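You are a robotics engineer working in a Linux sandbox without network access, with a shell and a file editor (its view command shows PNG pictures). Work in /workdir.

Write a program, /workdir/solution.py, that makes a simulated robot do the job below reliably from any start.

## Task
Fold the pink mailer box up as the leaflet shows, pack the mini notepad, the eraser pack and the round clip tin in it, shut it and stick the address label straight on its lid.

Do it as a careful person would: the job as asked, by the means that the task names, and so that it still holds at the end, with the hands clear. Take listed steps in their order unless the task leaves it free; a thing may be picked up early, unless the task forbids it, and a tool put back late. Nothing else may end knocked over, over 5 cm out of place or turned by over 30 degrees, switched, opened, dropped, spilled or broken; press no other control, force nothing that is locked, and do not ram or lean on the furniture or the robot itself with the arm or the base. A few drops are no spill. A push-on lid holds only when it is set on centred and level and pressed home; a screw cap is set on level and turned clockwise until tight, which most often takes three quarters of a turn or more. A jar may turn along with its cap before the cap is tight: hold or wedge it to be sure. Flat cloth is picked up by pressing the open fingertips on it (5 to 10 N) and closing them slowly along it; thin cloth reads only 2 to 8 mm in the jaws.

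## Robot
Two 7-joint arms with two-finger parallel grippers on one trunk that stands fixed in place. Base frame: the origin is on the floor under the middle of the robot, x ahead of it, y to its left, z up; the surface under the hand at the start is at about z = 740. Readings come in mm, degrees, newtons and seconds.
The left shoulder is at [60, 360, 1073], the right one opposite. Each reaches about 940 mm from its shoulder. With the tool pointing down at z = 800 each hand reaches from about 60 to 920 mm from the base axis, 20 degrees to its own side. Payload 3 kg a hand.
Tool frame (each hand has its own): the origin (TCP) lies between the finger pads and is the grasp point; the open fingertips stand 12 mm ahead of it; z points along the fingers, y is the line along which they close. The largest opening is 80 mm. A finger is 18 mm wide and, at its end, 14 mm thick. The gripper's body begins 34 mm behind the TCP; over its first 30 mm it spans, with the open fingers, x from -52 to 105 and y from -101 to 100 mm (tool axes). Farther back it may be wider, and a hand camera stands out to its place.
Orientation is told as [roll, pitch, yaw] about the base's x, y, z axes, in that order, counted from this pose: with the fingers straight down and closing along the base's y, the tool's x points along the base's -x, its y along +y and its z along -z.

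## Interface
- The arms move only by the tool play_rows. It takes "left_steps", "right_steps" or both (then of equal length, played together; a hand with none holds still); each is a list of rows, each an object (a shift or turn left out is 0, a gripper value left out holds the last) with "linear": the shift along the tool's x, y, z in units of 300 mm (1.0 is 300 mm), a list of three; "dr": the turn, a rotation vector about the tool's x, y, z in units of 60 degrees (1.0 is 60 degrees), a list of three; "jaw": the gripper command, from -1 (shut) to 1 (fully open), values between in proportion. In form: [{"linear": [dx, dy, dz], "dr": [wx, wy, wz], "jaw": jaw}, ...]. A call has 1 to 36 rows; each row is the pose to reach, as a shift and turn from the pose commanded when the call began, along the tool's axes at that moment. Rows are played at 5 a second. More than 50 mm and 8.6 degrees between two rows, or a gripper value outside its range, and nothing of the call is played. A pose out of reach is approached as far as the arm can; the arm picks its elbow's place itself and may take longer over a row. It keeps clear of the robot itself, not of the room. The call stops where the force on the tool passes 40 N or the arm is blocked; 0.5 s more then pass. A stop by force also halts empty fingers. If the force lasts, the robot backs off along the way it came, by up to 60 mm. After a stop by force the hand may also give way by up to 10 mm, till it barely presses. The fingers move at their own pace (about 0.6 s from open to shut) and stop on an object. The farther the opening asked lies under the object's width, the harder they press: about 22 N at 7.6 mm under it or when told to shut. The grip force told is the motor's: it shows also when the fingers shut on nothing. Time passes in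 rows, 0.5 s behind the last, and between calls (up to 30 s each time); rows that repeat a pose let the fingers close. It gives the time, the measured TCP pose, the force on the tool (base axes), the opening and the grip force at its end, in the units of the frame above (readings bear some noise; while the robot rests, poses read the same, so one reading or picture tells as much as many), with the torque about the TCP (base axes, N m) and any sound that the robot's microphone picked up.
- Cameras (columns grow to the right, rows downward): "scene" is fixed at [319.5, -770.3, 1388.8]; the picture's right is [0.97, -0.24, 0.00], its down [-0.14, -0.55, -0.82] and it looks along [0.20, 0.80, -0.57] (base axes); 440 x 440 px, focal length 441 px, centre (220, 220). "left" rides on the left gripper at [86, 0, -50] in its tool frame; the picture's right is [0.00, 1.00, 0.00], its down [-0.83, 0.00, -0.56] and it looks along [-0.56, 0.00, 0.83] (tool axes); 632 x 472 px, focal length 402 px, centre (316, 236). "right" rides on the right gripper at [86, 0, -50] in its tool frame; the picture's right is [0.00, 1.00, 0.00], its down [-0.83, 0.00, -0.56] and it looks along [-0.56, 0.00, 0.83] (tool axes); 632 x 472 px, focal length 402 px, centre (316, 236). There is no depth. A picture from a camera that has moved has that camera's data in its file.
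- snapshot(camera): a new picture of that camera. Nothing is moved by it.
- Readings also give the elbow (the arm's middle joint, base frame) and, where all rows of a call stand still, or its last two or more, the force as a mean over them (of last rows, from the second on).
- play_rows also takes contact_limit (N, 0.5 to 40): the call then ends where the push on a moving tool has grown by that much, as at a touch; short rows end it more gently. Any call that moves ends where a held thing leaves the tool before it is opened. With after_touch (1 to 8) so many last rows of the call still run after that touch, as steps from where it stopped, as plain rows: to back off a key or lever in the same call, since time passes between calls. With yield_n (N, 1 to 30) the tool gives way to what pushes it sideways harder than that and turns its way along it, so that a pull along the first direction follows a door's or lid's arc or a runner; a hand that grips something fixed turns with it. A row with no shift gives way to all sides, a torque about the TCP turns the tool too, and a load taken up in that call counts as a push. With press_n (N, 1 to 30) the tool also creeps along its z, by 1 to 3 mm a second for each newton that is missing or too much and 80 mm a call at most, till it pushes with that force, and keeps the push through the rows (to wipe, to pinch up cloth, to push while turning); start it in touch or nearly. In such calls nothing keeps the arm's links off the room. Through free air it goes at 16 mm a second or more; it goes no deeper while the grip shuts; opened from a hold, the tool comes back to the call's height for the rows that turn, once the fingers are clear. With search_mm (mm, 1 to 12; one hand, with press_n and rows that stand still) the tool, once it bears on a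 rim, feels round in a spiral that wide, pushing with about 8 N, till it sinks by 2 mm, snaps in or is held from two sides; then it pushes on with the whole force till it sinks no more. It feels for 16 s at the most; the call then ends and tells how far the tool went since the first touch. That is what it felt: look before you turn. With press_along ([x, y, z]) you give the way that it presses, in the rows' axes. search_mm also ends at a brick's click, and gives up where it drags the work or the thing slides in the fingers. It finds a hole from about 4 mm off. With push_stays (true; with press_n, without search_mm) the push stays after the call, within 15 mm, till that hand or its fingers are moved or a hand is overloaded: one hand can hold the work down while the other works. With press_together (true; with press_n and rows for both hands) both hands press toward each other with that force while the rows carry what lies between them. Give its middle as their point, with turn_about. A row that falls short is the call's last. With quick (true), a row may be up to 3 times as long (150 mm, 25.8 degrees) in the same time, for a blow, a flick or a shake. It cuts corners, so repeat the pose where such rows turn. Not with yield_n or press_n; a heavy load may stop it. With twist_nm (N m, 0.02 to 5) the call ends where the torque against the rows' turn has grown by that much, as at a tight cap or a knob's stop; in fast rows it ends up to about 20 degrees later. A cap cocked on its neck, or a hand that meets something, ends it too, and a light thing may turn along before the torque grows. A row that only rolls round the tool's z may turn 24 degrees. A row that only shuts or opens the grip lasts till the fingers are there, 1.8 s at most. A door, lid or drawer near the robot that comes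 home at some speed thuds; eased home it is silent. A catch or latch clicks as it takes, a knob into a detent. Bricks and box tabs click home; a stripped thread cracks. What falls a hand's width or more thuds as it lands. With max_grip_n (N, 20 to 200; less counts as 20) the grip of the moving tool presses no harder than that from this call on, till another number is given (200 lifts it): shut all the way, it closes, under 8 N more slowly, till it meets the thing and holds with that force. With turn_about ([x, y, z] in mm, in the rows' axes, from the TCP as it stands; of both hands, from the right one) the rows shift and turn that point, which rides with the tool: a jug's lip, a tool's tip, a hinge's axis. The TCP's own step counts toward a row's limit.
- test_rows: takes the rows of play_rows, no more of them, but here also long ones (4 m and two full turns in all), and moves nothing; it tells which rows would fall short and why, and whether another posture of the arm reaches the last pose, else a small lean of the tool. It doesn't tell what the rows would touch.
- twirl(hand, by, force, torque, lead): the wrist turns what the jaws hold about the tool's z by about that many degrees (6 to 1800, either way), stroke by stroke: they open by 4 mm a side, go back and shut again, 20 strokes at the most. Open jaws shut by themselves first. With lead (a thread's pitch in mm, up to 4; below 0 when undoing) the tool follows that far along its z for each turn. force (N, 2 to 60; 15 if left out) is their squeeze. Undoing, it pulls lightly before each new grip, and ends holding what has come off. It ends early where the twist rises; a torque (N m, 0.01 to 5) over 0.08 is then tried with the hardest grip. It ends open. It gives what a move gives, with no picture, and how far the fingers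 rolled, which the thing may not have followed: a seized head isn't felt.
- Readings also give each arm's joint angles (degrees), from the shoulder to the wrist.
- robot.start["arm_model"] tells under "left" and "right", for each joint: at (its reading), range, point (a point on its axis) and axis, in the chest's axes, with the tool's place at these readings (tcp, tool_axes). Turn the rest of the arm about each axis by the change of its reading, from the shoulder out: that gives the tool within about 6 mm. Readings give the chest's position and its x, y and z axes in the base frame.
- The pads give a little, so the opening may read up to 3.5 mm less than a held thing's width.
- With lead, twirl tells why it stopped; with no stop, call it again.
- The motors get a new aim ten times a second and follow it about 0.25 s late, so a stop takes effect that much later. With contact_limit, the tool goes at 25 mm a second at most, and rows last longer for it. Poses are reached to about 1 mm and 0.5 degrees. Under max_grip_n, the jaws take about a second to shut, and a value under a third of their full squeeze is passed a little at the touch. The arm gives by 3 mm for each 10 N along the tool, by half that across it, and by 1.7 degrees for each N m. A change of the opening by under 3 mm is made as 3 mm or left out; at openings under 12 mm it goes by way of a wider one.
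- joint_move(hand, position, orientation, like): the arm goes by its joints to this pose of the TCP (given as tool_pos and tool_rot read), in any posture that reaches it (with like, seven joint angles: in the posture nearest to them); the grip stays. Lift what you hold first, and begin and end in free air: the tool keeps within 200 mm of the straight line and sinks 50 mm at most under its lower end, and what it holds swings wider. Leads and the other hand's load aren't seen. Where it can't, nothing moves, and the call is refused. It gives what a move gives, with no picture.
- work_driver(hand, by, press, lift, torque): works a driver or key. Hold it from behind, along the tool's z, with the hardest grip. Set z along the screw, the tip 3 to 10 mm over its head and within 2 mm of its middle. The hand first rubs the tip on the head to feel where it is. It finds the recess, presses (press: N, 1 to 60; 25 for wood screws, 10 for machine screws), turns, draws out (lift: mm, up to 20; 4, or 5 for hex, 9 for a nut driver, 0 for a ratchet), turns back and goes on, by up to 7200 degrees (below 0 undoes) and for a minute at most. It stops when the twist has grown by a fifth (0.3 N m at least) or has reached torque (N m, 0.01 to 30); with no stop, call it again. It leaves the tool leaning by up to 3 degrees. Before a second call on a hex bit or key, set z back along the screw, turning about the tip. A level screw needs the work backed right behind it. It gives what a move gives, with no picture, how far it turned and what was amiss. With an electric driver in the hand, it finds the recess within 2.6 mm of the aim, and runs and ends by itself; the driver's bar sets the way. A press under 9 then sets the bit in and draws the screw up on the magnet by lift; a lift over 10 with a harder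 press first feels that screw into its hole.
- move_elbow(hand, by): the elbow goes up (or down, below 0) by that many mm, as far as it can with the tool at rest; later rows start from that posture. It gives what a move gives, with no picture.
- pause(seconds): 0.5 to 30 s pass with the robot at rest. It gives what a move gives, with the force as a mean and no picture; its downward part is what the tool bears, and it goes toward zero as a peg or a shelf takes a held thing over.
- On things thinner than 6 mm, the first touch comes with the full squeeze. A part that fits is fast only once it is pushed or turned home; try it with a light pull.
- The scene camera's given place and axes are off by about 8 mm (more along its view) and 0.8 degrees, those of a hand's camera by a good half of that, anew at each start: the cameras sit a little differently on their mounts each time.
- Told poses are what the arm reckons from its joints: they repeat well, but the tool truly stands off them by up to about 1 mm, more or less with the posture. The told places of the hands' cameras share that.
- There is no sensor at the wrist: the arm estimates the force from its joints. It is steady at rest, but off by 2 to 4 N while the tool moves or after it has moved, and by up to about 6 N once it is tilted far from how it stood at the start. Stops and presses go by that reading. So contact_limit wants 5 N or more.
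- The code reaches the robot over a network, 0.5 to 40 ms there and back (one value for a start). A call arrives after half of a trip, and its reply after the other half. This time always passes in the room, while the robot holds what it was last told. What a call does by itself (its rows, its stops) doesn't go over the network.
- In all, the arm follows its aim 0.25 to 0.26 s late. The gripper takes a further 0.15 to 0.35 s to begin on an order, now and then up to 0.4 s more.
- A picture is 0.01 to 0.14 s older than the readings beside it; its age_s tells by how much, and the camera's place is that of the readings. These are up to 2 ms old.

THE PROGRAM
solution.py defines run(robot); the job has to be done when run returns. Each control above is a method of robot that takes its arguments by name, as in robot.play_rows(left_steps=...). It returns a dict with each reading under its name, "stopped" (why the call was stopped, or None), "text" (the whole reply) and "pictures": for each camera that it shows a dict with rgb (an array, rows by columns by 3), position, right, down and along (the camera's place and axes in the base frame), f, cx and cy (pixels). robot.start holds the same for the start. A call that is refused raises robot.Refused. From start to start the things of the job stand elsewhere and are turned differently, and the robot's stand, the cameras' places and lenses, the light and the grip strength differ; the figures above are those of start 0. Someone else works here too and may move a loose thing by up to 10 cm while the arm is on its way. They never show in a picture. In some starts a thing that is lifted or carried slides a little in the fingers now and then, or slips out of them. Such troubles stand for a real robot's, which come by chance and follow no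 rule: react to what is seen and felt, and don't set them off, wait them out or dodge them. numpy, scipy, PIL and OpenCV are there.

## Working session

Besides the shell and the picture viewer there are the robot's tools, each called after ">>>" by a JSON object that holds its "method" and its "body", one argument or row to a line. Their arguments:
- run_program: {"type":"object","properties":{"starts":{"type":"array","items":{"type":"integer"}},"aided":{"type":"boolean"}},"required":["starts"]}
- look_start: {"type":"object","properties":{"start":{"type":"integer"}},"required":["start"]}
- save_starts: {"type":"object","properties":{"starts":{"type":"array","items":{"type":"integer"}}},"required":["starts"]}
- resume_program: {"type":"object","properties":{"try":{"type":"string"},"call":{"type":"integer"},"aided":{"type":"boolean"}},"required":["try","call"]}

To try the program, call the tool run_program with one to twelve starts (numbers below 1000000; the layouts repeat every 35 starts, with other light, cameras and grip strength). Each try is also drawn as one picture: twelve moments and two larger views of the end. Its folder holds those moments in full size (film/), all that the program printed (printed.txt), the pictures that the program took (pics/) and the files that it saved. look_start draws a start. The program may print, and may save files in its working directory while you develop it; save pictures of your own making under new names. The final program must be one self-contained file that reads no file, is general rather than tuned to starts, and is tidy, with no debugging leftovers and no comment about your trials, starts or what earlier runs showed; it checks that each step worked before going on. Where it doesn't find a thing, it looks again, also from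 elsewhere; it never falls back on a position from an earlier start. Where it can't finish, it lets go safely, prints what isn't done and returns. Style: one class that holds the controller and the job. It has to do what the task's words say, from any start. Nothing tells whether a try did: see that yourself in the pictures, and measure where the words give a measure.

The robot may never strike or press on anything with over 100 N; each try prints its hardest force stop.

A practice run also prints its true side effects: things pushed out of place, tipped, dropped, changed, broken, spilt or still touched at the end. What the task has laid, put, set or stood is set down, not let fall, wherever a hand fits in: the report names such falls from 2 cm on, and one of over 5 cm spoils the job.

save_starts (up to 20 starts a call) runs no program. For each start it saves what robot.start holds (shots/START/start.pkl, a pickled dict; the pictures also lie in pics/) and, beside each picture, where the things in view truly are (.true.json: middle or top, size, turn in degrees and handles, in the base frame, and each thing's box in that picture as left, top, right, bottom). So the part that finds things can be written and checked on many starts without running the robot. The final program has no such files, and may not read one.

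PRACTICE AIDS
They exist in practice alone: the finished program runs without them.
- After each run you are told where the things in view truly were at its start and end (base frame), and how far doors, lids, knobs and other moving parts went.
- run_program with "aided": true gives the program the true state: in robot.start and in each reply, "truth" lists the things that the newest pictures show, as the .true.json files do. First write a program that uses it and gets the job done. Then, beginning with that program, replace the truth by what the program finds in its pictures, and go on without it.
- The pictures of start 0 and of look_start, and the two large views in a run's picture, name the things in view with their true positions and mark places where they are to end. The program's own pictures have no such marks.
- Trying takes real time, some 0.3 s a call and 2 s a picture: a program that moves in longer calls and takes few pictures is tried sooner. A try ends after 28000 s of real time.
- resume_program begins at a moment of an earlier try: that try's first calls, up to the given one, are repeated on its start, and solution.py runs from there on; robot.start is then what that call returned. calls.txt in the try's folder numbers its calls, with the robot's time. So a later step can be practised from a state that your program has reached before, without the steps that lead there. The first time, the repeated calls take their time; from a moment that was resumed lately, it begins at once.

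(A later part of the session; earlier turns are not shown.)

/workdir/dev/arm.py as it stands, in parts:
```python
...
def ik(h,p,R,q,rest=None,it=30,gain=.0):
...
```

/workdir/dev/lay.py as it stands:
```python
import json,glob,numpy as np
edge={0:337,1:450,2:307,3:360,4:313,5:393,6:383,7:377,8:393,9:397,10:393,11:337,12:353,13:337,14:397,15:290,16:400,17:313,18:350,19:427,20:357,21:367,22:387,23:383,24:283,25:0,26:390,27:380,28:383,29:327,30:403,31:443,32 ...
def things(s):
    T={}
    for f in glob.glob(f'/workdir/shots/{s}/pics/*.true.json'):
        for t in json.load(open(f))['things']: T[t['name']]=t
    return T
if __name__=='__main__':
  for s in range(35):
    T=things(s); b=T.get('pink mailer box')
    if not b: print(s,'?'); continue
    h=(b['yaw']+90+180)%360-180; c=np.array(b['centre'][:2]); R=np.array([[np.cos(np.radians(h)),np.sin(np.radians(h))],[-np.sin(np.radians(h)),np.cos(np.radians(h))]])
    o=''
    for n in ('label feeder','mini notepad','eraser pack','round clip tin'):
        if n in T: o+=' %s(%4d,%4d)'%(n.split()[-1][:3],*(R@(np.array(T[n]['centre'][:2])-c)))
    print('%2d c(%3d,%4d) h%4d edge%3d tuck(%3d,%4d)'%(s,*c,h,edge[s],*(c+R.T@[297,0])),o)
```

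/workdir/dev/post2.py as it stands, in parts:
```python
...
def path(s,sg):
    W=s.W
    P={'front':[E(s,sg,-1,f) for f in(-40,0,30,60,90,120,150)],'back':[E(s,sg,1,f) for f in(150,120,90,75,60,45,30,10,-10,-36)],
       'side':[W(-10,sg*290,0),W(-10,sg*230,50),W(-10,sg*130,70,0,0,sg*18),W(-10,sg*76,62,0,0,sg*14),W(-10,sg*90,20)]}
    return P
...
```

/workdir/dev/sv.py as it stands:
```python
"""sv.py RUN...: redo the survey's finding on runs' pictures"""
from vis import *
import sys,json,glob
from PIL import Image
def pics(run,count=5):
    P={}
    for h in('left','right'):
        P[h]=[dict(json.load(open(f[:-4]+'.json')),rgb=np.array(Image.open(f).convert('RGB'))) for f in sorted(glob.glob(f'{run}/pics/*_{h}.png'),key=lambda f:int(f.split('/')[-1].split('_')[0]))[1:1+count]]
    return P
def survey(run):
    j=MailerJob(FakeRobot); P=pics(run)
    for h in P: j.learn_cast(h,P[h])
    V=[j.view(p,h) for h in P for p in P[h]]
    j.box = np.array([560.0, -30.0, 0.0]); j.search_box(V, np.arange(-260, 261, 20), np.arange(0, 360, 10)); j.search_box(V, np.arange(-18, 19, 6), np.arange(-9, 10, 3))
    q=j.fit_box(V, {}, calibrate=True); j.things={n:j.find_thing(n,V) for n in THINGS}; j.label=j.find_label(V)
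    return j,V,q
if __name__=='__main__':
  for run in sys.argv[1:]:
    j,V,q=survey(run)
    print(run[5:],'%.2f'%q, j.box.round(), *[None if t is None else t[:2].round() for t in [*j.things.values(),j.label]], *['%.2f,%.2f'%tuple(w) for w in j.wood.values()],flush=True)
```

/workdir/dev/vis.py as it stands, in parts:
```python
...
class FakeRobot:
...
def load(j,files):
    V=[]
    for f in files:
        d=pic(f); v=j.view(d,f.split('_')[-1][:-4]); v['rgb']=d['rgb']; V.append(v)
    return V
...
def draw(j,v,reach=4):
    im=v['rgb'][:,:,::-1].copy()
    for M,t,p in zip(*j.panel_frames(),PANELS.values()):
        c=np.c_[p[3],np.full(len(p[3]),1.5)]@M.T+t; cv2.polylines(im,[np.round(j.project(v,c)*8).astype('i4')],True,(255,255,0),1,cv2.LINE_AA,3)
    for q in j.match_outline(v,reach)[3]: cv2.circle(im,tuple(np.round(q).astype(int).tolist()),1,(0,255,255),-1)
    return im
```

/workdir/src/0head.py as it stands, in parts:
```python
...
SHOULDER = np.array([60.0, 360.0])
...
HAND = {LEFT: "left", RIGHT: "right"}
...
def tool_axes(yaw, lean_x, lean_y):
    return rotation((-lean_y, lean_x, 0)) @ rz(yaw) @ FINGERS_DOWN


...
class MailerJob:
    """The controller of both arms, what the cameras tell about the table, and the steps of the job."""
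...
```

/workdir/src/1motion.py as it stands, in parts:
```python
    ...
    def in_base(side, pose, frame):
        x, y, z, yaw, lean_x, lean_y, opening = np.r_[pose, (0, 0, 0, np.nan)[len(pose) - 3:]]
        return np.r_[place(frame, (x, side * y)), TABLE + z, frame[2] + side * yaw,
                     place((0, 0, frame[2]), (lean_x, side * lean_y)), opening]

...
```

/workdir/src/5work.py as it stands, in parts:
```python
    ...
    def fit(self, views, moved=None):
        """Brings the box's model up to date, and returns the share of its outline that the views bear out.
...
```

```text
truly, at the end (base frame, mm): address label middle [506.0, -113.0, 810.0], turned -97.0 degrees; pink mailer box right wall top middle [486.0, -181.0, 811.0], turned to 89.9 degrees (shut 90.0, open 0.0); pink mailer box left wall top middle [510.0, -3.0, 811.0], turned to 85.1 degrees (shut 90.0, open 0.0); pink mailer box right lid wing middle [489.0, -168.0, 783.0], turned to 102.9 degrees (shut 90.0, open 0.0); pink mailer box right outer wall middle [485.0, -185.0, 776.0], turned to 89.6 degrees (shut 90.0, open 0.0); pink mailer box right inner wall middle [486.0, -178.0, 777.0], turned to 89.5 degrees (shut 90.0, open 0.0); pink mailer box lid middle [498.0, -92.0, 808.0], turned to 91.5 degrees (shut 90.0, open 0.0); pink mailer box left outer wall middle [510.0, 1.0, 776.0], turned to 89.6 degrees (shut 90.0, open 0.0); pink mailer box left lid wing middle [510.0, -14.0, 783.0], turned to 97.9 degrees (shut 90.0, open 0.0); pink mailer box left inner wall middle [510.0, -6.0, 777.0], turned to 94.3 degrees (shut 90.0, open 0.0); pink mailer box front wall middle [442.0, -84.0, 776.0], turned to 89.4 degrees (shut 90.0, open 0.0); pink mailer box tuck flap middle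 [445.0, -85.0, 775.0], turned to 88.1 degrees (shut 90.0, open 0.0); pink mailer box back wall middle [553.0, -99.0, 776.0], turned to 90.9 degrees (shut 90.0, open 0.0); label feeder middle [634.0, -486.0, 777.0], turned -111.0 degrees
truly, parts that move: pink mailer box right outer wall turns from 90 (shut) to 0 (open) degrees: -0 at the start, -0 to 90.5 on the way, 89.6 at the end; pink mailer box right wall top turns from 90 (shut) to 0 (open) degrees: 0 at the start, -0.1 to 91.3 on the way, 89.9 at the end; pink mailer box right front ear turns from 90 (shut) to 0 (open) degrees: -0 at the start, -41.7 to 158.2 on the way, 89.5 at the end; pink mailer box right inner wall turns from 90 (shut) to 0 (open) degrees: 0 at the start, -0.1 to 140.7 on the way, 89.5 at the end; pink mailer box right back ear turns from 90 (shut) to 0 (open) degrees: 0 at the start, -43.4 to 153.9 on the way, 89.5 at the end; pink mailer box front wall turns from 90 (shut) to 0 (open) degrees: 0 at the start, 0 to 152.6 on the way, 89.4 at the end; pink mailer box back wall turns from 90 (shut) to 0 (open) degrees: -0 at the start, -0.1 to 152.9 on the way, 90.9 at the end; pink mailer box right lid wing turns from 90 (shut) to 0 (open) degrees: 0 at the start, 0 to 172 on the way, 102.9 at the end

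start 2039: the program ran to its end; ended at 1129 s after 529 calls; force stops 0; side effects: none; picture: runs/103_start2039/film.png
truly, at the start (base frame, mm): pink mailer box middle [622.0, -51.0, 741.0], turned -27.0 degrees; mini notepad middle [458.0, 174.0, 748.0], turned 57.0 degrees; pink mailer box inside top [623.0, -47.0, 743.0], turned -27.0 degrees; eraser pack middle [820.0, 279.0, 748.0], turned 12.0 degrees; round clip tin middle [523.0, 285.0, 748.0], turned 108.0 degrees; address label middle [662.0, -370.0, 815.0], turned -127.0 degrees; pink mailer box left lid wing middle [607.0, 159.0, 741.0], turned to 0.0 degrees (shut 90.0, open 0.0); pink mailer box front wall middle [581.0, -132.0, 741.0], turned to 0.0 degrees (shut 90.0, open 0.0); pink mailer box right front ear middle [684.0, -183.0, 741.0], turned to -0.0 degrees (shut 90.0, open 0.0); pink mailer box left back ear middle [560.0, 81.0, 741.0], turned to 0.0 degrees (shut 90.0, open 0.0); label feeder middle [697.0, -396.0, 777.0], turned -127.0 degrees; pink mailer box tuck flap middle [742.0, 187.0, 741.0], turned to -0.0 degrees (shut 90.0, open 0.0); pink mailer box lid middle [703.0, 110.0, 741.0], turned to -0.0 degrees (shut 90.0, open 0.0); pink mailer box left front ear middle [478.0, -78.0, 741.0], turned to -0.0 degrees (shut 90.0, open 0.0); pink mailer box right outer wall middle [736.0, -109.0, 741.0], turned to -0.0 degrees (shut 90.0, open 0.0); pink mailer box right wall top middle [770.0, -126.0, 741.0], turned to 0.0 degrees (shut 90.0, open 0.0)
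truly, at the end (base frame, mm): address label middle [541.0, -70.0, 810.0], turned -96.0 degrees; pink mailer box left wall top middle [556.0, 39.0, 811.0], turned to 86.5 degrees (shut 90.0, open 0.0); pink mailer box right wall top middle [533.0, -140.0, 810.0], turned to 90.9 degrees (shut 90.0, open 0.0); pink mailer box left lid wing middle [556.0, 27.0, 783.0], turned to 98.7 degrees (shut 90.0, open 0.0); pink mailer box left outer wall middle [556.0, 42.0, 776.0], turned to 89.6 degrees (shut 90.0, open 0.0); pink mailer box right outer wall middle [533.0, -143.0, 776.0], turned to 89.6 degrees (shut 90.0, open 0.0); pink mailer box right lid wing middle [537.0, -127.0, 783.0], turned to 103.0 degrees (shut 90.0, open 0.0); pink mailer box left inner wall middle [556.0, 35.0, 777.0], turned to 92.9 degrees (shut 90.0, open 0.0); pink mailer box right inner wall middle [534.0, -136.0, 776.0], turned to 88.5 degrees (shut 90.0, open 0.0); pink mailer box lid middle [545.0, -51.0, 808.0], turned to 91.5 degrees (shut 90.0, open 0.0); pink mailer box front wall middle [488.0, -44.0, 776.0], turned to 89.4 degrees (shut 90.0, open 0.0); pink mailer box tuck flap middle [491.0, -44.0, 775.0], turned to 88.1 degrees (shut 90.0, open 0.0); pink mailer box back wall middle [600.0, -58.0, 776.0], turned to 90.9 degrees (shut 90.0, open 0.0); label feeder middle [697.0, -396.0, 777.0], turned -127.0 degrees
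truly, parts that move: pink mailer box left lid wing turns from 90 (shut) to 0 (open) degrees: 0 at the start, -0.7 to 171.9 on the way, 98.7 at the end; pink mailer box front wall turns from 90 (shut) to 0 (open) degrees: 0 at the start, 0 to 152.6 on the way, 89.4 at the end; pink mailer box right front ear turns from 90 (shut) to 0 (open) degrees: -0 at the start, -40.8 to 161.5 on the way, 89.5 at the end; pink mailer box left back ear turns from 90 (shut) to 0 (open) degrees: 0 at the start, -47.1 to 150.5 on the way, 89.5 at the end; pink mailer box tuck flap turns from 90 (shut) to 0 (open) degrees: -0 at the start, -0 to 114.7 on the way, 88.1 at the end; pink mailer box lid turns from 90 (shut) to 0 (open) degrees: -0 at the start, -2.1 to 91.5 on the way, 91.5 at the end; pink mailer box left front ear turns from 90 (shut) to 0 (open) degrees: -0 at the start, -44 to 152 on the way, 89.5 at the end; pink mailer box right outer wall turns from 90 (shut) to 0 (open) degrees: -0 at the start, -0 to 90.4 on the way, 89.6 at the end

start 2045: the program ran to its end; ended at 1128 s after 543 calls; force stops 0; side effects: none; picture: runs/103_start2045/film.png
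truly, at the start (base frame, mm): pink mailer box middle [444.0, -76.0, 741.0], turned -79.0 degrees; mini notepad middle [409.0, 284.0, 748.0], turned -18.0 degrees; pink mailer box inside top [448.0, -75.0, 743.0], turned -79.0 degrees; eraser pack middle [524.0, 238.0, 748.0], turned 10.0 degrees; round clip tin middle [600.0, 214.0, 748.0], turned -18.0 degrees; address label middle [593.0, -345.0, 815.0], turned -61.0 degrees; pink mailer box left inner wall middle [406.0, 124.0, 741.0], turned to 0.0 degrees (shut 90.0, open 0.0); label feeder middle [630.0, -324.0, 777.0], turned -61.0 degrees; pink mailer box left wall top middle [413.0, 87.0, 741.0], turned to 0.0 degrees (shut 90.0, open 0.0); pink mailer box left back ear middle [511.0, 54.0, 741.0], turned to 0.0 degrees (shut 90.0, open 0.0); pink mailer box right back ear middle [553.0, -172.0, 741.0], turned to 0.0 degrees (shut 90.0, open 0.0); pink mailer box right lid wing middle [641.0, -148.0, 741.0], turned to 0.0 degrees (shut 90.0, open 0.0); pink mailer box left outer wall middle [420.0, 50.0, 741.0], turned to -0.0 degrees (shut 90.0, open 0.0); pink mailer box left lid wing middle [601.0, 63.0, 741.0], turned to 0.0 degrees (shut 90.0, open 0.0); pink mailer box right wall top middle [474.0, -239.0, 741.0], turned to 0.0 degrees (shut 90.0, open 0.0); pink mailer box right outer wall middle [467.0, -202.0, 741.0], turned to -0.0 degrees (shut 90.0, open 0.0)
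truly, at the end (base frame, mm): address label middle [522.0, 0.0, 810.0], turned -96.0 degrees; pink mailer box left wall top middle [532.0, 111.0, 811.0], turned to 87.1 degrees (shut 90.0, open 0.0); pink mailer box right wall top middle [513.0, -68.0, 811.0], turned to 87.0 degrees (shut 90.0, open 0.0); pink mailer box left lid wing middle [533.0, 99.0, 783.0], turned to 98.7 degrees (shut 90.0, open 0.0); pink mailer box left outer wall middle [533.0, 114.0, 776.0], turned to 89.6 degrees (shut 90.0, open 0.0); pink mailer box right outer wall middle [512.0, -71.0, 776.0], turned to 89.6 degrees (shut 90.0, open 0.0); pink mailer box right lid wing middle [516.0, -54.0, 783.0], turned to 102.9 degrees (shut 90.0, open 0.0); pink mailer box left inner wall middle [532.0, 107.0, 777.0], turned to 92.3 degrees (shut 90.0, open 0.0); pink mailer box right inner wall middle [513.0, -64.0, 777.0], turned to 92.4 degrees (shut 90.0, open 0.0); pink mailer box lid middle [523.0, 21.0, 808.0], turned to 91.5 degrees (shut 90.0, open 0.0); pink mailer box front wall middle [466.0, 28.0, 776.0], turned to 89.4 degrees (shut 90.0, open 0.0); pink mailer box tuck flap middle [469.0, 27.0, 775.0], turned to 88.1 degrees (shut 90.0, open 0.0); pink mailer box back wall middle [578.0, 15.0, 776.0], turned to 90.9 degrees (shut 90.0, open 0.0); label feeder middle [630.0, -324.0, 777.0], turned -61.0 degrees; leaflet middle [881.0, -79.0, 873.0], turned -90.0 degrees
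truly, parts that move: pink mailer box left inner wall turns from 90 (shut) to 0 (open) degrees: 0 at the start, -0.2 to 139.5 on the way, 92.3 at the end; pink mailer box left wall top turns from 90 (shut) to 0 (open) degrees: 0 at the start, -0.5 to 90.2 on the way, 87.1 at the end; pink mailer box left back ear turns from 90 (shut) to 0 (open) degrees: 0 at the start, -46.4 to 151.6 on the way, 89.5 at the end; pink mailer box right back ear turns from 90 (shut) to 0 (open) degrees: 0 at the start, -44.1 to 157 on the way, 89.5 at the end; pink mailer box right lid wing turns from 90 (shut) to 0 (open) degrees: 0 at the start, 0 to 172 on the way, 102.9 at the end; pink mailer box left outer wall turns from 90 (shut) to 0 (open) degrees: -0 at the start, -0.1 to 90.5 on the way, 89.6 at the end; pink mailer box left lid wing turns from 90 (shut) to 0 (open) degrees: 0 at the start, -1.5 to 172 on the way, 98.7 at the end; pink mailer box right wall top turns from 90 (shut) to 0 (open) degrees: 0 at the start, -0.1 to 89.4 on the way, 87 at the end

start 2048: the program ran to its end; ended at 1381 s after 670 calls; force stops 0; side effects: none; picture: runs/103_start2048/film.png
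truly, at the start (base frame, mm): pink mailer box middle [592.0, 18.0, 741.0], turned 0.0 degrees; mini notepad middle [450.0, 308.0, 748.0], turned -63.0 degrees; pink mailer box inside top [592.0, 22.0, 743.0], turned 0.0 degrees; eraser pack middle [682.0, 326.0, 748.0], turned -141.0 degrees; round clip tin middle [384.0, 214.0, 748.0], turned 74.0 degrees; address label middle [567.0, -299.0, 815.0], turned -128.0 degrees; pink mailer box tuck flap middle [594.0, 284.0, 741.0], turned to -0.0 degrees (shut 90.0, open 0.0); pink mailer box left front ear middle [476.0, -71.0, 741.0], turned to -0.0 degrees (shut 90.0, open 0.0); pink mailer box left lid wing middle [486.0, 199.0, 741.0], turned to 0.0 degrees (shut 90.0, open 0.0); pink mailer box front wall middle [591.0, -73.0, 741.0], turned to 0.0 degrees (shut 90.0, open 0.0); pink mailer box lid middle [593.0, 198.0, 741.0], turned to -0.0 degrees (shut 90.0, open 0.0); label feeder middle [600.0, -326.0, 777.0], turned -128.0 degrees; pink mailer box left outer wall middle [464.0, 19.0, 741.0], turned to -0.0 degrees (shut 90.0, open 0.0); pink mailer box left wall top middle [426.0, 19.0, 741.0], turned to 0.0 degrees (shut 90.0, open 0.0); pink mailer box left inner wall middle [389.0, 19.0, 741.0], turned to 0.0 degrees (shut 90.0, open 0.0); pink mailer box right lid wing middle [701.0, 197.0, 741.0], turned to 0.0 degrees (shut 90.0, open 0.0)
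truly, at the end (base frame, mm): address label middle [566.0, -2.0, 810.0], turned -81.0 degrees; pink mailer box left wall top middle [549.0, 104.0, 811.0], turned to 85.7 degrees (shut 90.0, open 0.0); pink mailer box right wall top middle [580.0, -74.0, 811.0], turned to 87.9 degrees (shut 90.0, open 0.0); pink mailer box left lid wing middle [553.0, 93.0, 783.0], turned to 98.5 degrees (shut 90.0, open 0.0); pink mailer box left outer wall middle [549.0, 107.0, 776.0], turned to 89.6 degrees (shut 90.0, open 0.0); pink mailer box right outer wall middle [580.0, -77.0, 776.0], turned to 89.6 degrees (shut 90.0, open 0.0); pink mailer box right lid wing middle [579.0, -60.0, 783.0], turned to 103.0 degrees (shut 90.0, open 0.0); pink mailer box left inner wall middle [550.0, 100.0, 777.0], turned to 93.7 degrees (shut 90.0, open 0.0); pink mailer box right inner wall middle [579.0, -70.0, 777.0], turned to 91.5 degrees (shut 90.0, open 0.0); pink mailer box lid middle [565.0, 15.0, 808.0], turned to 91.5 degrees (shut 90.0, open 0.0); label feeder middle [600.0, -326.0, 777.0], turned -128.0 degrees; pink mailer box front wall middle [508.0, 5.0, 776.0], turned to 89.4 degrees (shut 90.0, open 0.0); pink mailer box tuck flap middle [511.0, 6.0, 775.0], turned to 88.1 degrees (shut 90.0, open 0.0); pink mailer box back wall middle [620.0, 25.0, 776.0], turned to 90.9 degrees (shut 90.0, open 0.0)
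truly, parts that move: pink mailer box tuck flap turns from 90 (shut) to 0 (open) degrees: -0 at the start, -0 to 114.6 on the way, 88.1 at the end; pink mailer box left front ear turns from 90 (shut) to 0 (open) degrees: -0 at the start, -45 to 151.4 on the way, 89.5 at the end; pink mailer box left lid wing turns from 90 (shut) to 0 (open) degrees: 0 at the start, -0.4 to 172 on the way, 98.5 at the end; pink mailer box front wall turns from 90 (shut) to 0 (open) degrees: 0 at the start, 0 to 152.9 on the way, 89.4 at the end; pink mailer box lid turns from 90 (shut) to 0 (open) degrees: -0 at the start, -2 to 91.5 on the way, 91.5 at the end; pink mailer box left outer wall turns from 90 (shut) to 0 (open) degrees: -0 at the start, -0.1 to 90.4 on the way, 89.6 at the end; pink mailer box left wall top turns from 90 (shut) to 0 (open) degrees: 0 at the start, -0.6 to 89.2 on the way, 85.7 at the end; pink mailer box left inner wall turns from 90 (shut) to 0 (open) degrees: 0 at the start, -0.2 to 140.5 on the way, 93.7 at the end

start 2050: the program ran to its end; ended at 1198 s after 579 calls; force stops 1, the hardest at 40 N; side effects: none; picture: runs/103_start2050/film.png
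truly, at the start (base frame, mm): pink mailer box middle [506.0, -133.0, 741.0], turned -66.0 degrees; mini notepad middle [390.0, 201.0, 748.0], turned 73.0 degrees; pink mailer box inside top [509.0, -132.0, 743.0], turned -66.0 degrees; eraser pack middle [645.0, 253.0, 748.0], turned 128.0 degrees; round clip tin middle [572.0, 141.0, 748.0], turned -8.0 degrees; address label middle [424.0, -368.0, 815.0], turned -117.0 degrees; pink mailer box right outer wall middle [558.0, -250.0, 741.0], turned to -0.0 degrees (shut 90.0, open 0.0); pink mailer box right wall top middle [574.0, -284.0, 741.0], turned to 0.0 degrees (shut 90.0, open 0.0); pink mailer box right inner wall middle [589.0, -318.0, 741.0], turned to 0.0 degrees (shut 90.0, open 0.0); label feeder middle [463.0, -388.0, 777.0], turned -117.0 degrees; pink mailer box right front ear middle [471.0, -275.0, 741.0], turned to -0.0 degrees (shut 90.0, open 0.0); pink mailer box right back ear middle [634.0, -201.0, 741.0], turned to 0.0 degrees (shut 90.0, open 0.0); pink mailer box front wall middle [423.0, -170.0, 741.0], turned to 0.0 degrees (shut 90.0, open 0.0); pink mailer box left inner wall middle [422.0, 52.0, 741.0], turned to 0.0 degrees (shut 90.0, open 0.0); pink mailer box back wall middle [589.0, -96.0, 741.0], turned to -0.0 degrees (shut 90.0, open 0.0); pink mailer box left back ear middle [540.0, 9.0, 741.0], turned to 0.0 degrees (shut 90.0, open 0.0)
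truly, at the end (base frame, mm): address label middle [534.0, -15.0, 810.0], turned -90.0 degrees; pink mailer box right wall top middle [534.0, -87.0, 810.0], turned to 92.0 degrees (shut 90.0, open 0.0); pink mailer box left wall top middle [534.0, 93.0, 811.0], turned to 87.4 degrees (shut 90.0, open 0.0); pink mailer box right outer wall middle [534.0, -91.0, 776.0], turned to 89.6 degrees (shut 90.0, open 0.0); pink mailer box left lid wing middle [536.0, 82.0, 783.0], turned to 97.3 degrees (shut 90.0, open 0.0); pink mailer box right lid wing middle [535.0, -73.0, 783.0], turned to 103.0 degrees (shut 90.0, open 0.0); pink mailer box left outer wall middle [534.0, 96.0, 776.0], turned to 89.6 degrees (shut 90.0, open 0.0); pink mailer box right inner wall middle [534.0, -84.0, 776.0], turned to 87.4 degrees (shut 90.0, open 0.0); pink mailer box left inner wall middle [534.0, 89.0, 777.0], turned to 92.0 degrees (shut 90.0, open 0.0); pink mailer box lid middle [534.0, 3.0, 808.0], turned to 91.5 degrees (shut 90.0, open 0.0); pink mailer box front wall middle [477.0, 3.0, 776.0], turned to 89.4 degrees (shut 90.0, open 0.0); pink mailer box tuck flap middle [480.0, 3.0, 775.0], turned to 88.1 degrees (shut 90.0, open 0.0); pink mailer box back wall middle [590.0, 3.0, 776.0], turned to 90.9 degrees (shut 90.0, open 0.0); label feeder middle [463.0, -388.0, 777.0], turned -117.0 degrees
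truly, parts that move: pink mailer box right outer wall turns from 90 (shut) to 0 (open) degrees: -0 at the start, -0 to 90.4 on the way, 89.6 at the end; pink mailer box right wall top turns from 90 (shut) to 0 (open) degrees: 0 at the start, 0 to 93.3 on the way, 92 at the end; pink mailer box right inner wall turns from 90 (shut) to 0 (open) degrees: 0 at the start, -0.1 to 140.6 on the way, 87.4 at the end; pink mailer box right front ear turns from 90 (shut) to 0 (open) degrees: -0 at the start, -43.1 to 162.5 on the way, 89.5 at the end; pink mailer box right back ear turns from 90 (shut) to 0 (open) degrees: 0 at the start, -43.1 to 153.1 on the way, 89.5 at the end; pink mailer box front wall turns from 90 (shut) to 0 (open) degrees: 0 at the start, 0 to 153.2 on the way, 89.4 at the end; pink mailer box left inner wall turns from 90 (shut) to 0 (open) degrees: 0 at the start, -0.2 to 139.9 on the way, 92 at the end; pink mailer box back wall turns from 90 (shut) to 0 (open) degrees: -0 at the start, -0 to 153.1 on the way, 90.9 at the end
raise the lid: stopped in row 3 (left hand): the force on the tool passed its limit at 40 N (the readings are from after the stop); the commanded pose is now the measured one
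```

```bash
cd /workdir; python - <<'E'
from PIL import Image, ImageDraw
import glob
o=Image.new('RGB',(5*300,2*224+0))
for i,r in enumerate(sorted(glob.glob('runs/103_*'))):
    f=sorted(glob.glob(r+'/pics/*_right.png'),key=lambda f:int(f.split('/')[-1].split('_')[0]))[-1]
    im=Image.open(f).convert('RGB').resize((300,224)); ImageDraw.Draw(im).text((4,4),r[-4:],fill=(255,255,0)); o.paste(im,(300*(i%5),224*(i//5)))
o.save('/tmp/a.png')
E
sed -n '/def sideways/,/def locate_label/p' src/4job.py
```

```text
    def sideways(x, y, z, opening=80):
        """The hand reaching in from its side; x is the inner face of the finger nearer to the robot."""
        return x + opening / 2, y, z, 90, 0, 75, opening

    @staticmethod
    def upright(x, z, opening=80, y=10):
        """The hand pointing down astride the lid; x is the inner face of the finger nearer to the robot."""
        return x + opening / 2, y, z, -90, 0, 0, opening

    def pinch_wing(self, side):
        """Folds a wing of the upright lid forward and pinches it against the lid."""
        hand = self.sideways
        self.go(side, (-15, 290, 170), (80, 290, 190), hand(80, 220, 150), hand(80, 175, 125))
        self.go(side, hand(78, 128, 120), step=15)
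        self.go(side, hand(54, 126, 120), hand(36, 118, 118), hand(26, 104, 116), hand(22, 85, 112), hand(24, 68, 108),
                hand(28, 54, 106), step=6)
        self.go(side, hand(32, 52, 106, 60), hand(38, 52, 106, 35), hand(44, 52, 106, 20), step=4, hold=2)
        self.go(side, hand(48, 52, 106, 8), step=2, hold=18)

    def release_wing(self, side):
        hand = self.sideways
        self.go(side, hand(39, 52, 106, 30), hand(26, 56, 106, 56), hand(20, 85, 108, 68), hand(14, 125, 110), step=10)

    def press_ridge(self, side):
        self.go(side, self.sideways(-36, 115, 100, 60), self.sideways(-36, 88, 92, 60), step=15)
        self.hold_down(side, self.sideways(-36, 88, 82, 60), 22)

    def fold_lid_flaps(self):
        """Creases both wings and the tuck flap, one hand steadying the box or the lid for the other."""
        hand = self.upright
        self.elbows_up()
        self.hold_ridge(RIGHT)
        self.pinch_wing(LEFT)
        self.release_wing(LEFT)
        self.let_go((-3, -10, 63), (-3, 172, 123))
        self.press_ridge(LEFT)
        self.pinch_wing(RIGHT)
        self.let_go((0, 12, 28), (6, 112, 58))
        self.go(LEFT, (60, 220, 270, 0, 0, 10), hand(74, 270, y=100), hand(74, 260))
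        self.go(LEFT, hand(72, 226), step=15)
        self.go(LEFT, hand(50, 224), hand(30, 214), hand(18, 200), hand(14, 182), step=5)
        self.go(LEFT, hand(12, 170), hand(6, 158), step=4)
        self.go(LEFT, hand(6, 158, 50), hold=12)
        self.go(LEFT, hand(-5, 170), hand(-5, 275), step=15)
        self.release_wing(RIGHT)
        self.go(RIGHT, self.sideways(14, 220, 150), (0, 260, 250, 0, 0, 10))
        self.measure({"lid": (0, 30), "left wing": (100, 130), "right wing": (100, 130), "tuck": (65, 110)})

    def shut_lid(self):
        """Brings the lid down with the tuck flap caged between the fingers, and presses it home."""
        def hand(x, z, opening=80, y=-30):
            return self.upright(x, z, opening, y)

        def cage(lid):
            crease = (57, 70.5) + 109.5 * unit(90 + lid)
            x, z = crease + 40 * unit(204 + lid) + 1.5 * unit(114 + lid)
            return hand(x, z, min(80, crease[0] + ((crease[1] - z) * sin(lid) + 1.5) / cos(lid) - x))

        self.elbows_up()
        self.go(RIGHT, (0, 260, 250, 0, 0, 10), self.sideways(-36, 220, 140, 60))
        self.press_ridge(RIGHT)
        self.go(LEFT, hand(-4, 275, y=100), hand(-4, 260), hand(6, 225, 60))
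        self.go(LEFT, hand(8, 185, 60), hand(10, 168, 56), cage(8), step=6, hold=2)
        self.go(LEFT, *map(cage, (15, 22, 30, 37, 44, 50, 56, 60, 64)), step=4)
        self.go(LEFT, hand(-70, 90), hand(-84, 86), hand(-92, 78), step=3)
        self.go(LEFT, hand(-92, 72), step=2, hold=10)
        self.go(LEFT, hand(-92, 140), step=10)
        self.let_go((0, 12, 28), (6, 112, 58))
        self.go(RIGHT, (0, 260, 250, 0, 0, 10))
        self.measure({"lid": (90, 90), "tuck": (90, 90)})

    # ------------------------------------------------------------------ the label

    def locate_label(self, cramped):
```

View /tmp/a.png

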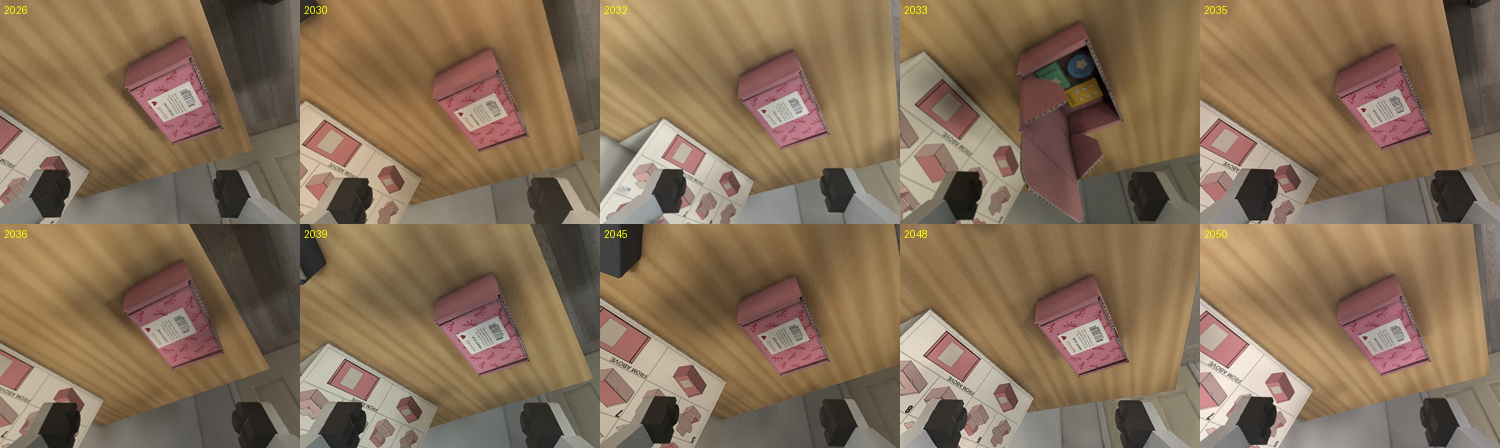

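```bash
cd /workdir; ls runs/103_start2026/film | tr '\n' ' '; python - <<'E'
from PIL import Image, ImageDraw
import glob,json
r='runs/103_start2026'
F=sorted(glob.glob(r+'/film/*.png'))[2:7]
o=Image.new('RGB',(1500,300))
for i,f in enumerate(F):
    im=Image.open(f).convert('RGB').crop((120,0,520,400)).resize((300,300)); ImageDraw.Draw(im).text((4,4),f[-9:],fill=(255,255,0)); o.paste(im,(300*i,0))
o.save('/tmp/a.png')
E
awk '$2>200 && $2<760 && $4=="snapshot"{printf "%s:%d ",$1,$2}' runs/103_start2026/calls.txt | cut -c1-900; ls runs/103_start2026/pics | grep png | sed -n '10,60p' | tr '\n' ' ' | sed 's/.png//g'
```

```text
00_0s.png 01_55s.png 02_95s.png 03_163s.png 04_255s.png 05_397s.png 06_555s.png 07_766s.png 08_952s.png 09_1180s.png 10_1378s.png 11_1648s.png 111:203 112:203 124:234 125:234 127:237 128:237 130:241 131:241 140:261 141:261 143:264 144:264 146:268 147:268 159:293 160:293 162:296 163:297 165:300 166:300 170:312 172:314 182:331 183:331 185:335 186:335 188:339 189:340 201:362 202:362 204:365 205:365 207:368 208:368 217:389 218:389 220:392 221:392 223:397 224:397 233:420 234:420 236:423 237:423 239:426 240:427 254:460 255:460 257:463 258:463 274:509 276:515 289:544 290:544 292:546 293:546 297:556 299:560 309:578 310:578 312:581 313:581 317:591 319:592 329:609 330:609 332:612 333:612 342:629 343:630 345:632 346:632 355:650 356:650 358:653 359:653 368:671 369:671 371:674 372:674 381:693 382:693 391:710 392:710 401:727 402:727 404:729 405:730 414:748 415:749 417:751 418:752 
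013_left 014_right 016_left 017_right 020_left 021_right 035_left 036_right 052_left 053_right 070_left 071_right 088_left 089_right 117_right 119_right 130_left 131_right 133_left 134_right 137_left 138_right 152_left 153_right 155_left 156_right 159_left 160_right 170_left 171_right 173_left 174_right 177_left 178_right 191_left 192_right 194_left 195_right 198_left 199_right 203_left 205_left 216_left 217_right 220_left 221_right 223_left 224_right 237_left 238_right 240_left 
```

View /tmp/a.png

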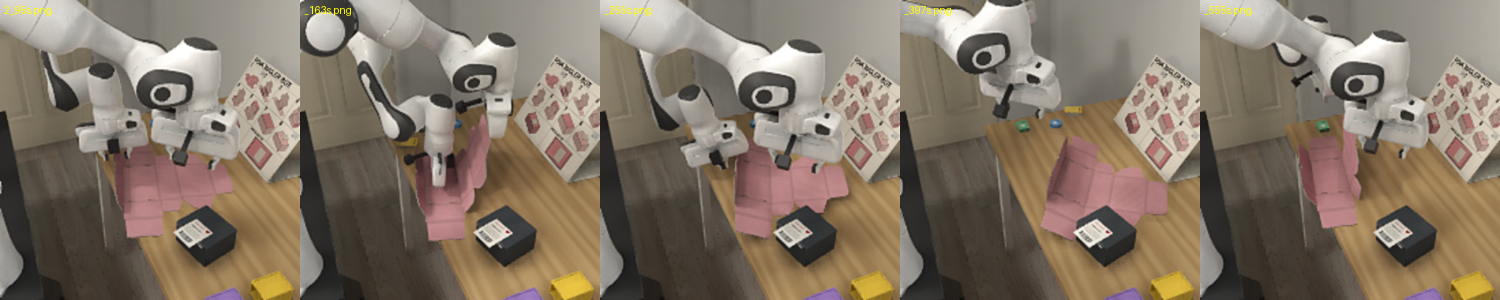

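```bash
cd /workdir; python - <<'E'
from PIL import Image, ImageDraw
import glob,json
r='runs/103_start2026'
F=sorted(glob.glob(r+'/pics/*_left.png'),key=lambda f:int(f.split('/')[-1].split('_')[0]))
print([int(f.split('/')[-1].split('_')[0]) for f in F][8:50])
pick=[F[i] for i in (9,10,11,14,24,27,29,31,34,36)]
o=Image.new('RGB',(1500,448))
for i,f in enumerate(pick):
    im=Image.open(f).convert('RGB').resize((300,224)); ImageDraw.Draw(im).text((4,4),f[-12:],fill=(255,255,0)); o.paste(im,(300*(i%5),224*(i//5)))
o.save('/tmp/a.png')
E
awk '$2>140 && $2<235{printf "%s:%d:%s ",$1,$2,substr($4,1,2)}' runs/103_start2026/calls.txt
```

```text
[52, 70, 88, 130, 133, 137, 152, 155, 159, 170, 173, 177, 191, 194, 198, 203, 205, 216, 220, 223, 237, 240, 243, 254, 257, 261, 272, 275, 278, 294, 297, 332, 335, 341, 343, 353, 356, 362, 364, 374, 377, 388]
80:141:pl 81:144:pl 82:144:pl 83:147:pl 84:148:pl 85:151:pl 86:152:pl 87:153:pl 88:155:pl 89:163:pl 90:164:pl 91:167:pl 92:169:pl 93:172:pl 94:172:sn 95:175:pl 96:175:sn 97:178:pl 98:179:pl 99:181:pl 100:182:pl 101:186:pl 102:187:pl 103:189:pl 104:191:pl 105:191:sn 106:191:sn 107:196:pl 108:196:sn 109:196:sn 110:203:pl 111:203:sn 112:203:sn 113:216:pl 114:217:jo 115:218:pl 116:220:pl 117:223:pl 118:225:pl 119:228:pl 120:229:pl 121:231:pl 122:232:pl 123:234:pl 124:234:sn 125:234:sn 
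```

View /tmp/a.png

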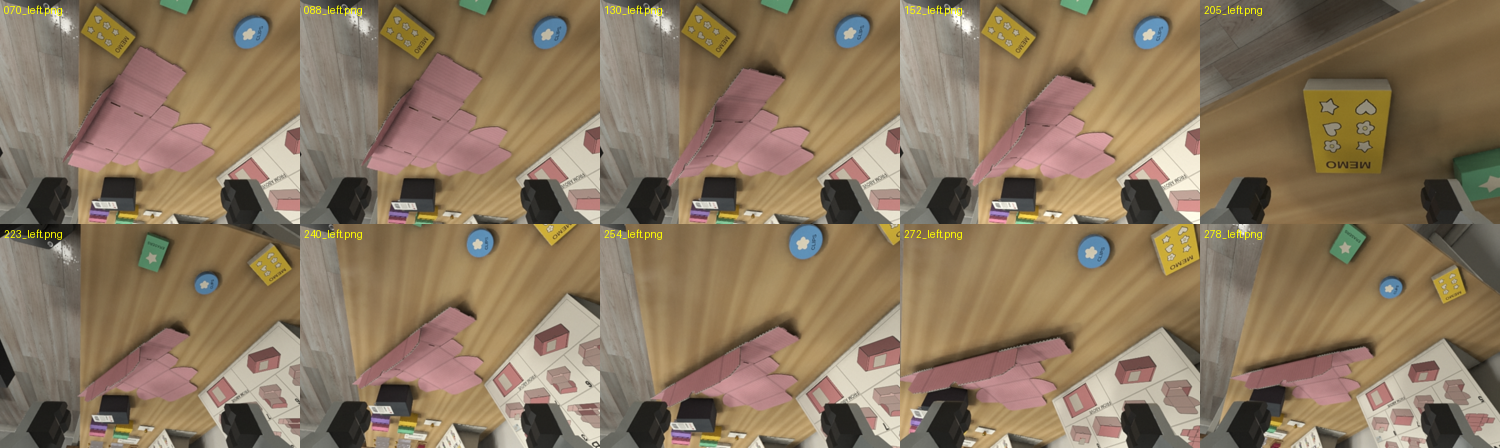

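```bash
cd /workdir; cat > /tmp/t.py <<'E'
import sys; sys.path.insert(0,'dev')
from sv import *
run='runs/103_start2026'; j,V,q=survey(run); print(q,j.box)
L=lambda *n:load(j,[glob.glob(f'{run}/pics/{k:03d}_*.png')[0] for k in n])
j.folds['front']=70.
print(j.fit(L(70,71),{'front':110}),j.box,j.folds['front']); print(j.fit(L(88,89)),j.box,j.folds['front'])
exp={"back": (88, 110), "lid": (2, 30), "left back ear": (-18, 10), "right back ear": (-18, 10)}
j.folds.update({n:float(a) for n,(a,_) in exp.items()}); s=(j.box,dict(j.folds)); ims=[]
for n in ((117,),(117,119)):
    j.box=s[0]; j.folds.update(s[1]); W=L(*n)
    print('%.2f'%j.fit(W,{n:m for n,(_,m) in exp.items()}),j.box,{k:round(v) for k,v in j.folds.items() if abs(v)>2})
    ims.append(draw(j,W[-1]))
cv2.imwrite('/tmp/a.png',np.hstack(ims))
E
python /tmp/t.py; awk '$2>108 && $2<141{printf "%s:%d:%s ",$1,$2,substr($4,1,2)}' runs/103_start2026/calls.txt; ls runs/103_start2026/pics | grep png | sed -n '22,28p' | tr '\n' ' '
```

```text
0.931131019036954 [ 556.8 -159.6   -8.1]
1.0 [ 529.5 -171.6  -16.9] 69.97897509991992
1.0 [ 528.3 -184.7  -16.9] 70.02632855280982
0.67 [ 530.  -186.   -16.8] {'front': 70, 'back': 26, 'left back ear': -26, 'right back ear': -14}
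0.72 [ 530.  -184.9  -16.9] {'front': 70, 'back': 25, 'tuck': 2, 'left back ear': -26}
60:109:pl 61:111:pl 62:114:pl 63:115:pl 64:118:pl 65:120:pl 66:122:pl 67:123:pl 68:125:pl 69:127:pl 70:127:sn 71:127:sn 72:128:pl 73:130:jo 74:130:pl 75:133:pl 76:135:pl 77:136:pl 78:138:pl 79:139:pl 088_left.png 089_right.png 117_right.png 119_right.png 130_left.png 131_right.png 133_left.png 
```

View /tmp/a.png

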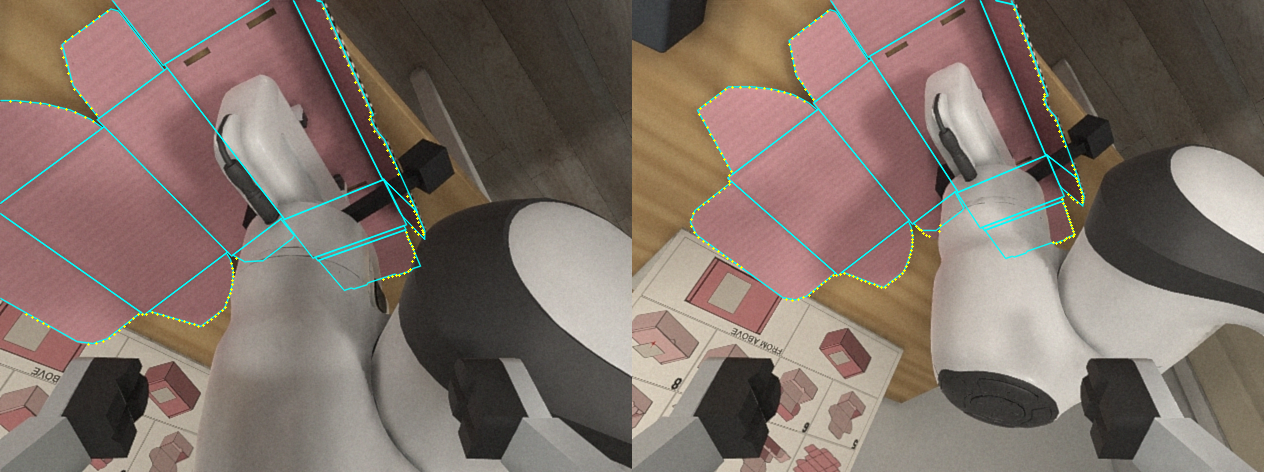

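```bash
cd /workdir; cat > /tmp/fa.py <<'E'
import sys; sys.path.insert(0,'dev')
from vis import *
import arm
def err(pose,box,side=1):
    b=MailerJob.in_base(side,pose,np.array(box,float)); R=tool_axes(*b[3:6]); h=HAND[side]
    q=np.array(FakeRobot.start[h+'_joint angles']); p0=np.array(FakeRobot.start[h+'_tool_pos'])
    for f in np.linspace(0,1,8): q,e,_=arm.ik(h,p0*(1-f)+f*(b[:3]-12*R[:,2]),tool_axes(*(b[3:6]*f)),q)
    return '%.0f:%.0f'%(np.linalg.norm(b[:2]-SHOULDER*(1,side)),e)
for box in ((540,-160,0),(570,-119,3),(590,-119,3),(610,-119,3),(595,-60,0),(595,0,0),(595,100,0),(560,170,0)):
    print(box,err((114,10,260,-90,0,0),box),err((112,10,226,-90,0,0),box),err((36,-30,260,-90,0,0),box),'|',err((120,220,150,90,0,75),box),err((118,128,120,90,0,75),box),err((64,52,106,90,0,75),box),'| R',err((120,220,150,90,0,75),box,-1),err((118,128,120,90,0,75),box,-1),err((64,52,106,90,0,75),box,-1))
E
python /tmp/fa.py
```

```text
(540, -160, 0) 783:0 781:0 754:0 | 671:0 715:0 718:0 | R 600:0 602:0 564:0
(570, -119, 3) 776:0 775:0 746:0 | 668:0 711:0 711:0 | R 642:0 646:0 608:0
(590, -119, 3) 793:0 791:0 761:0 | 687:0 728:0 727:0 | R 662:0 665:0 627:0
(610, -119, 3) 809:22 807:14 776:0 | 705:0 746:0 744:0 | R 682:0 685:0 646:0
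(595, -60, 0) 768:0 766:0 727:0 | 685:0 715:0 703:0 | R 660:0 675:0 648:0
(595, 0, 0) 737:0 736:0 691:0 | 670:0 693:0 674:0 | R 670:0 693:0 674:0
(595, 100, 0) 695:0 694:0 640:0 | 656:0 666:0 634:0 | R 698:0 733:0 725:0
(560, 170, 0) 640:0 638:0 579:0 | 621:0 621:0 581:0 | R 693:0 737:0 739:0
```

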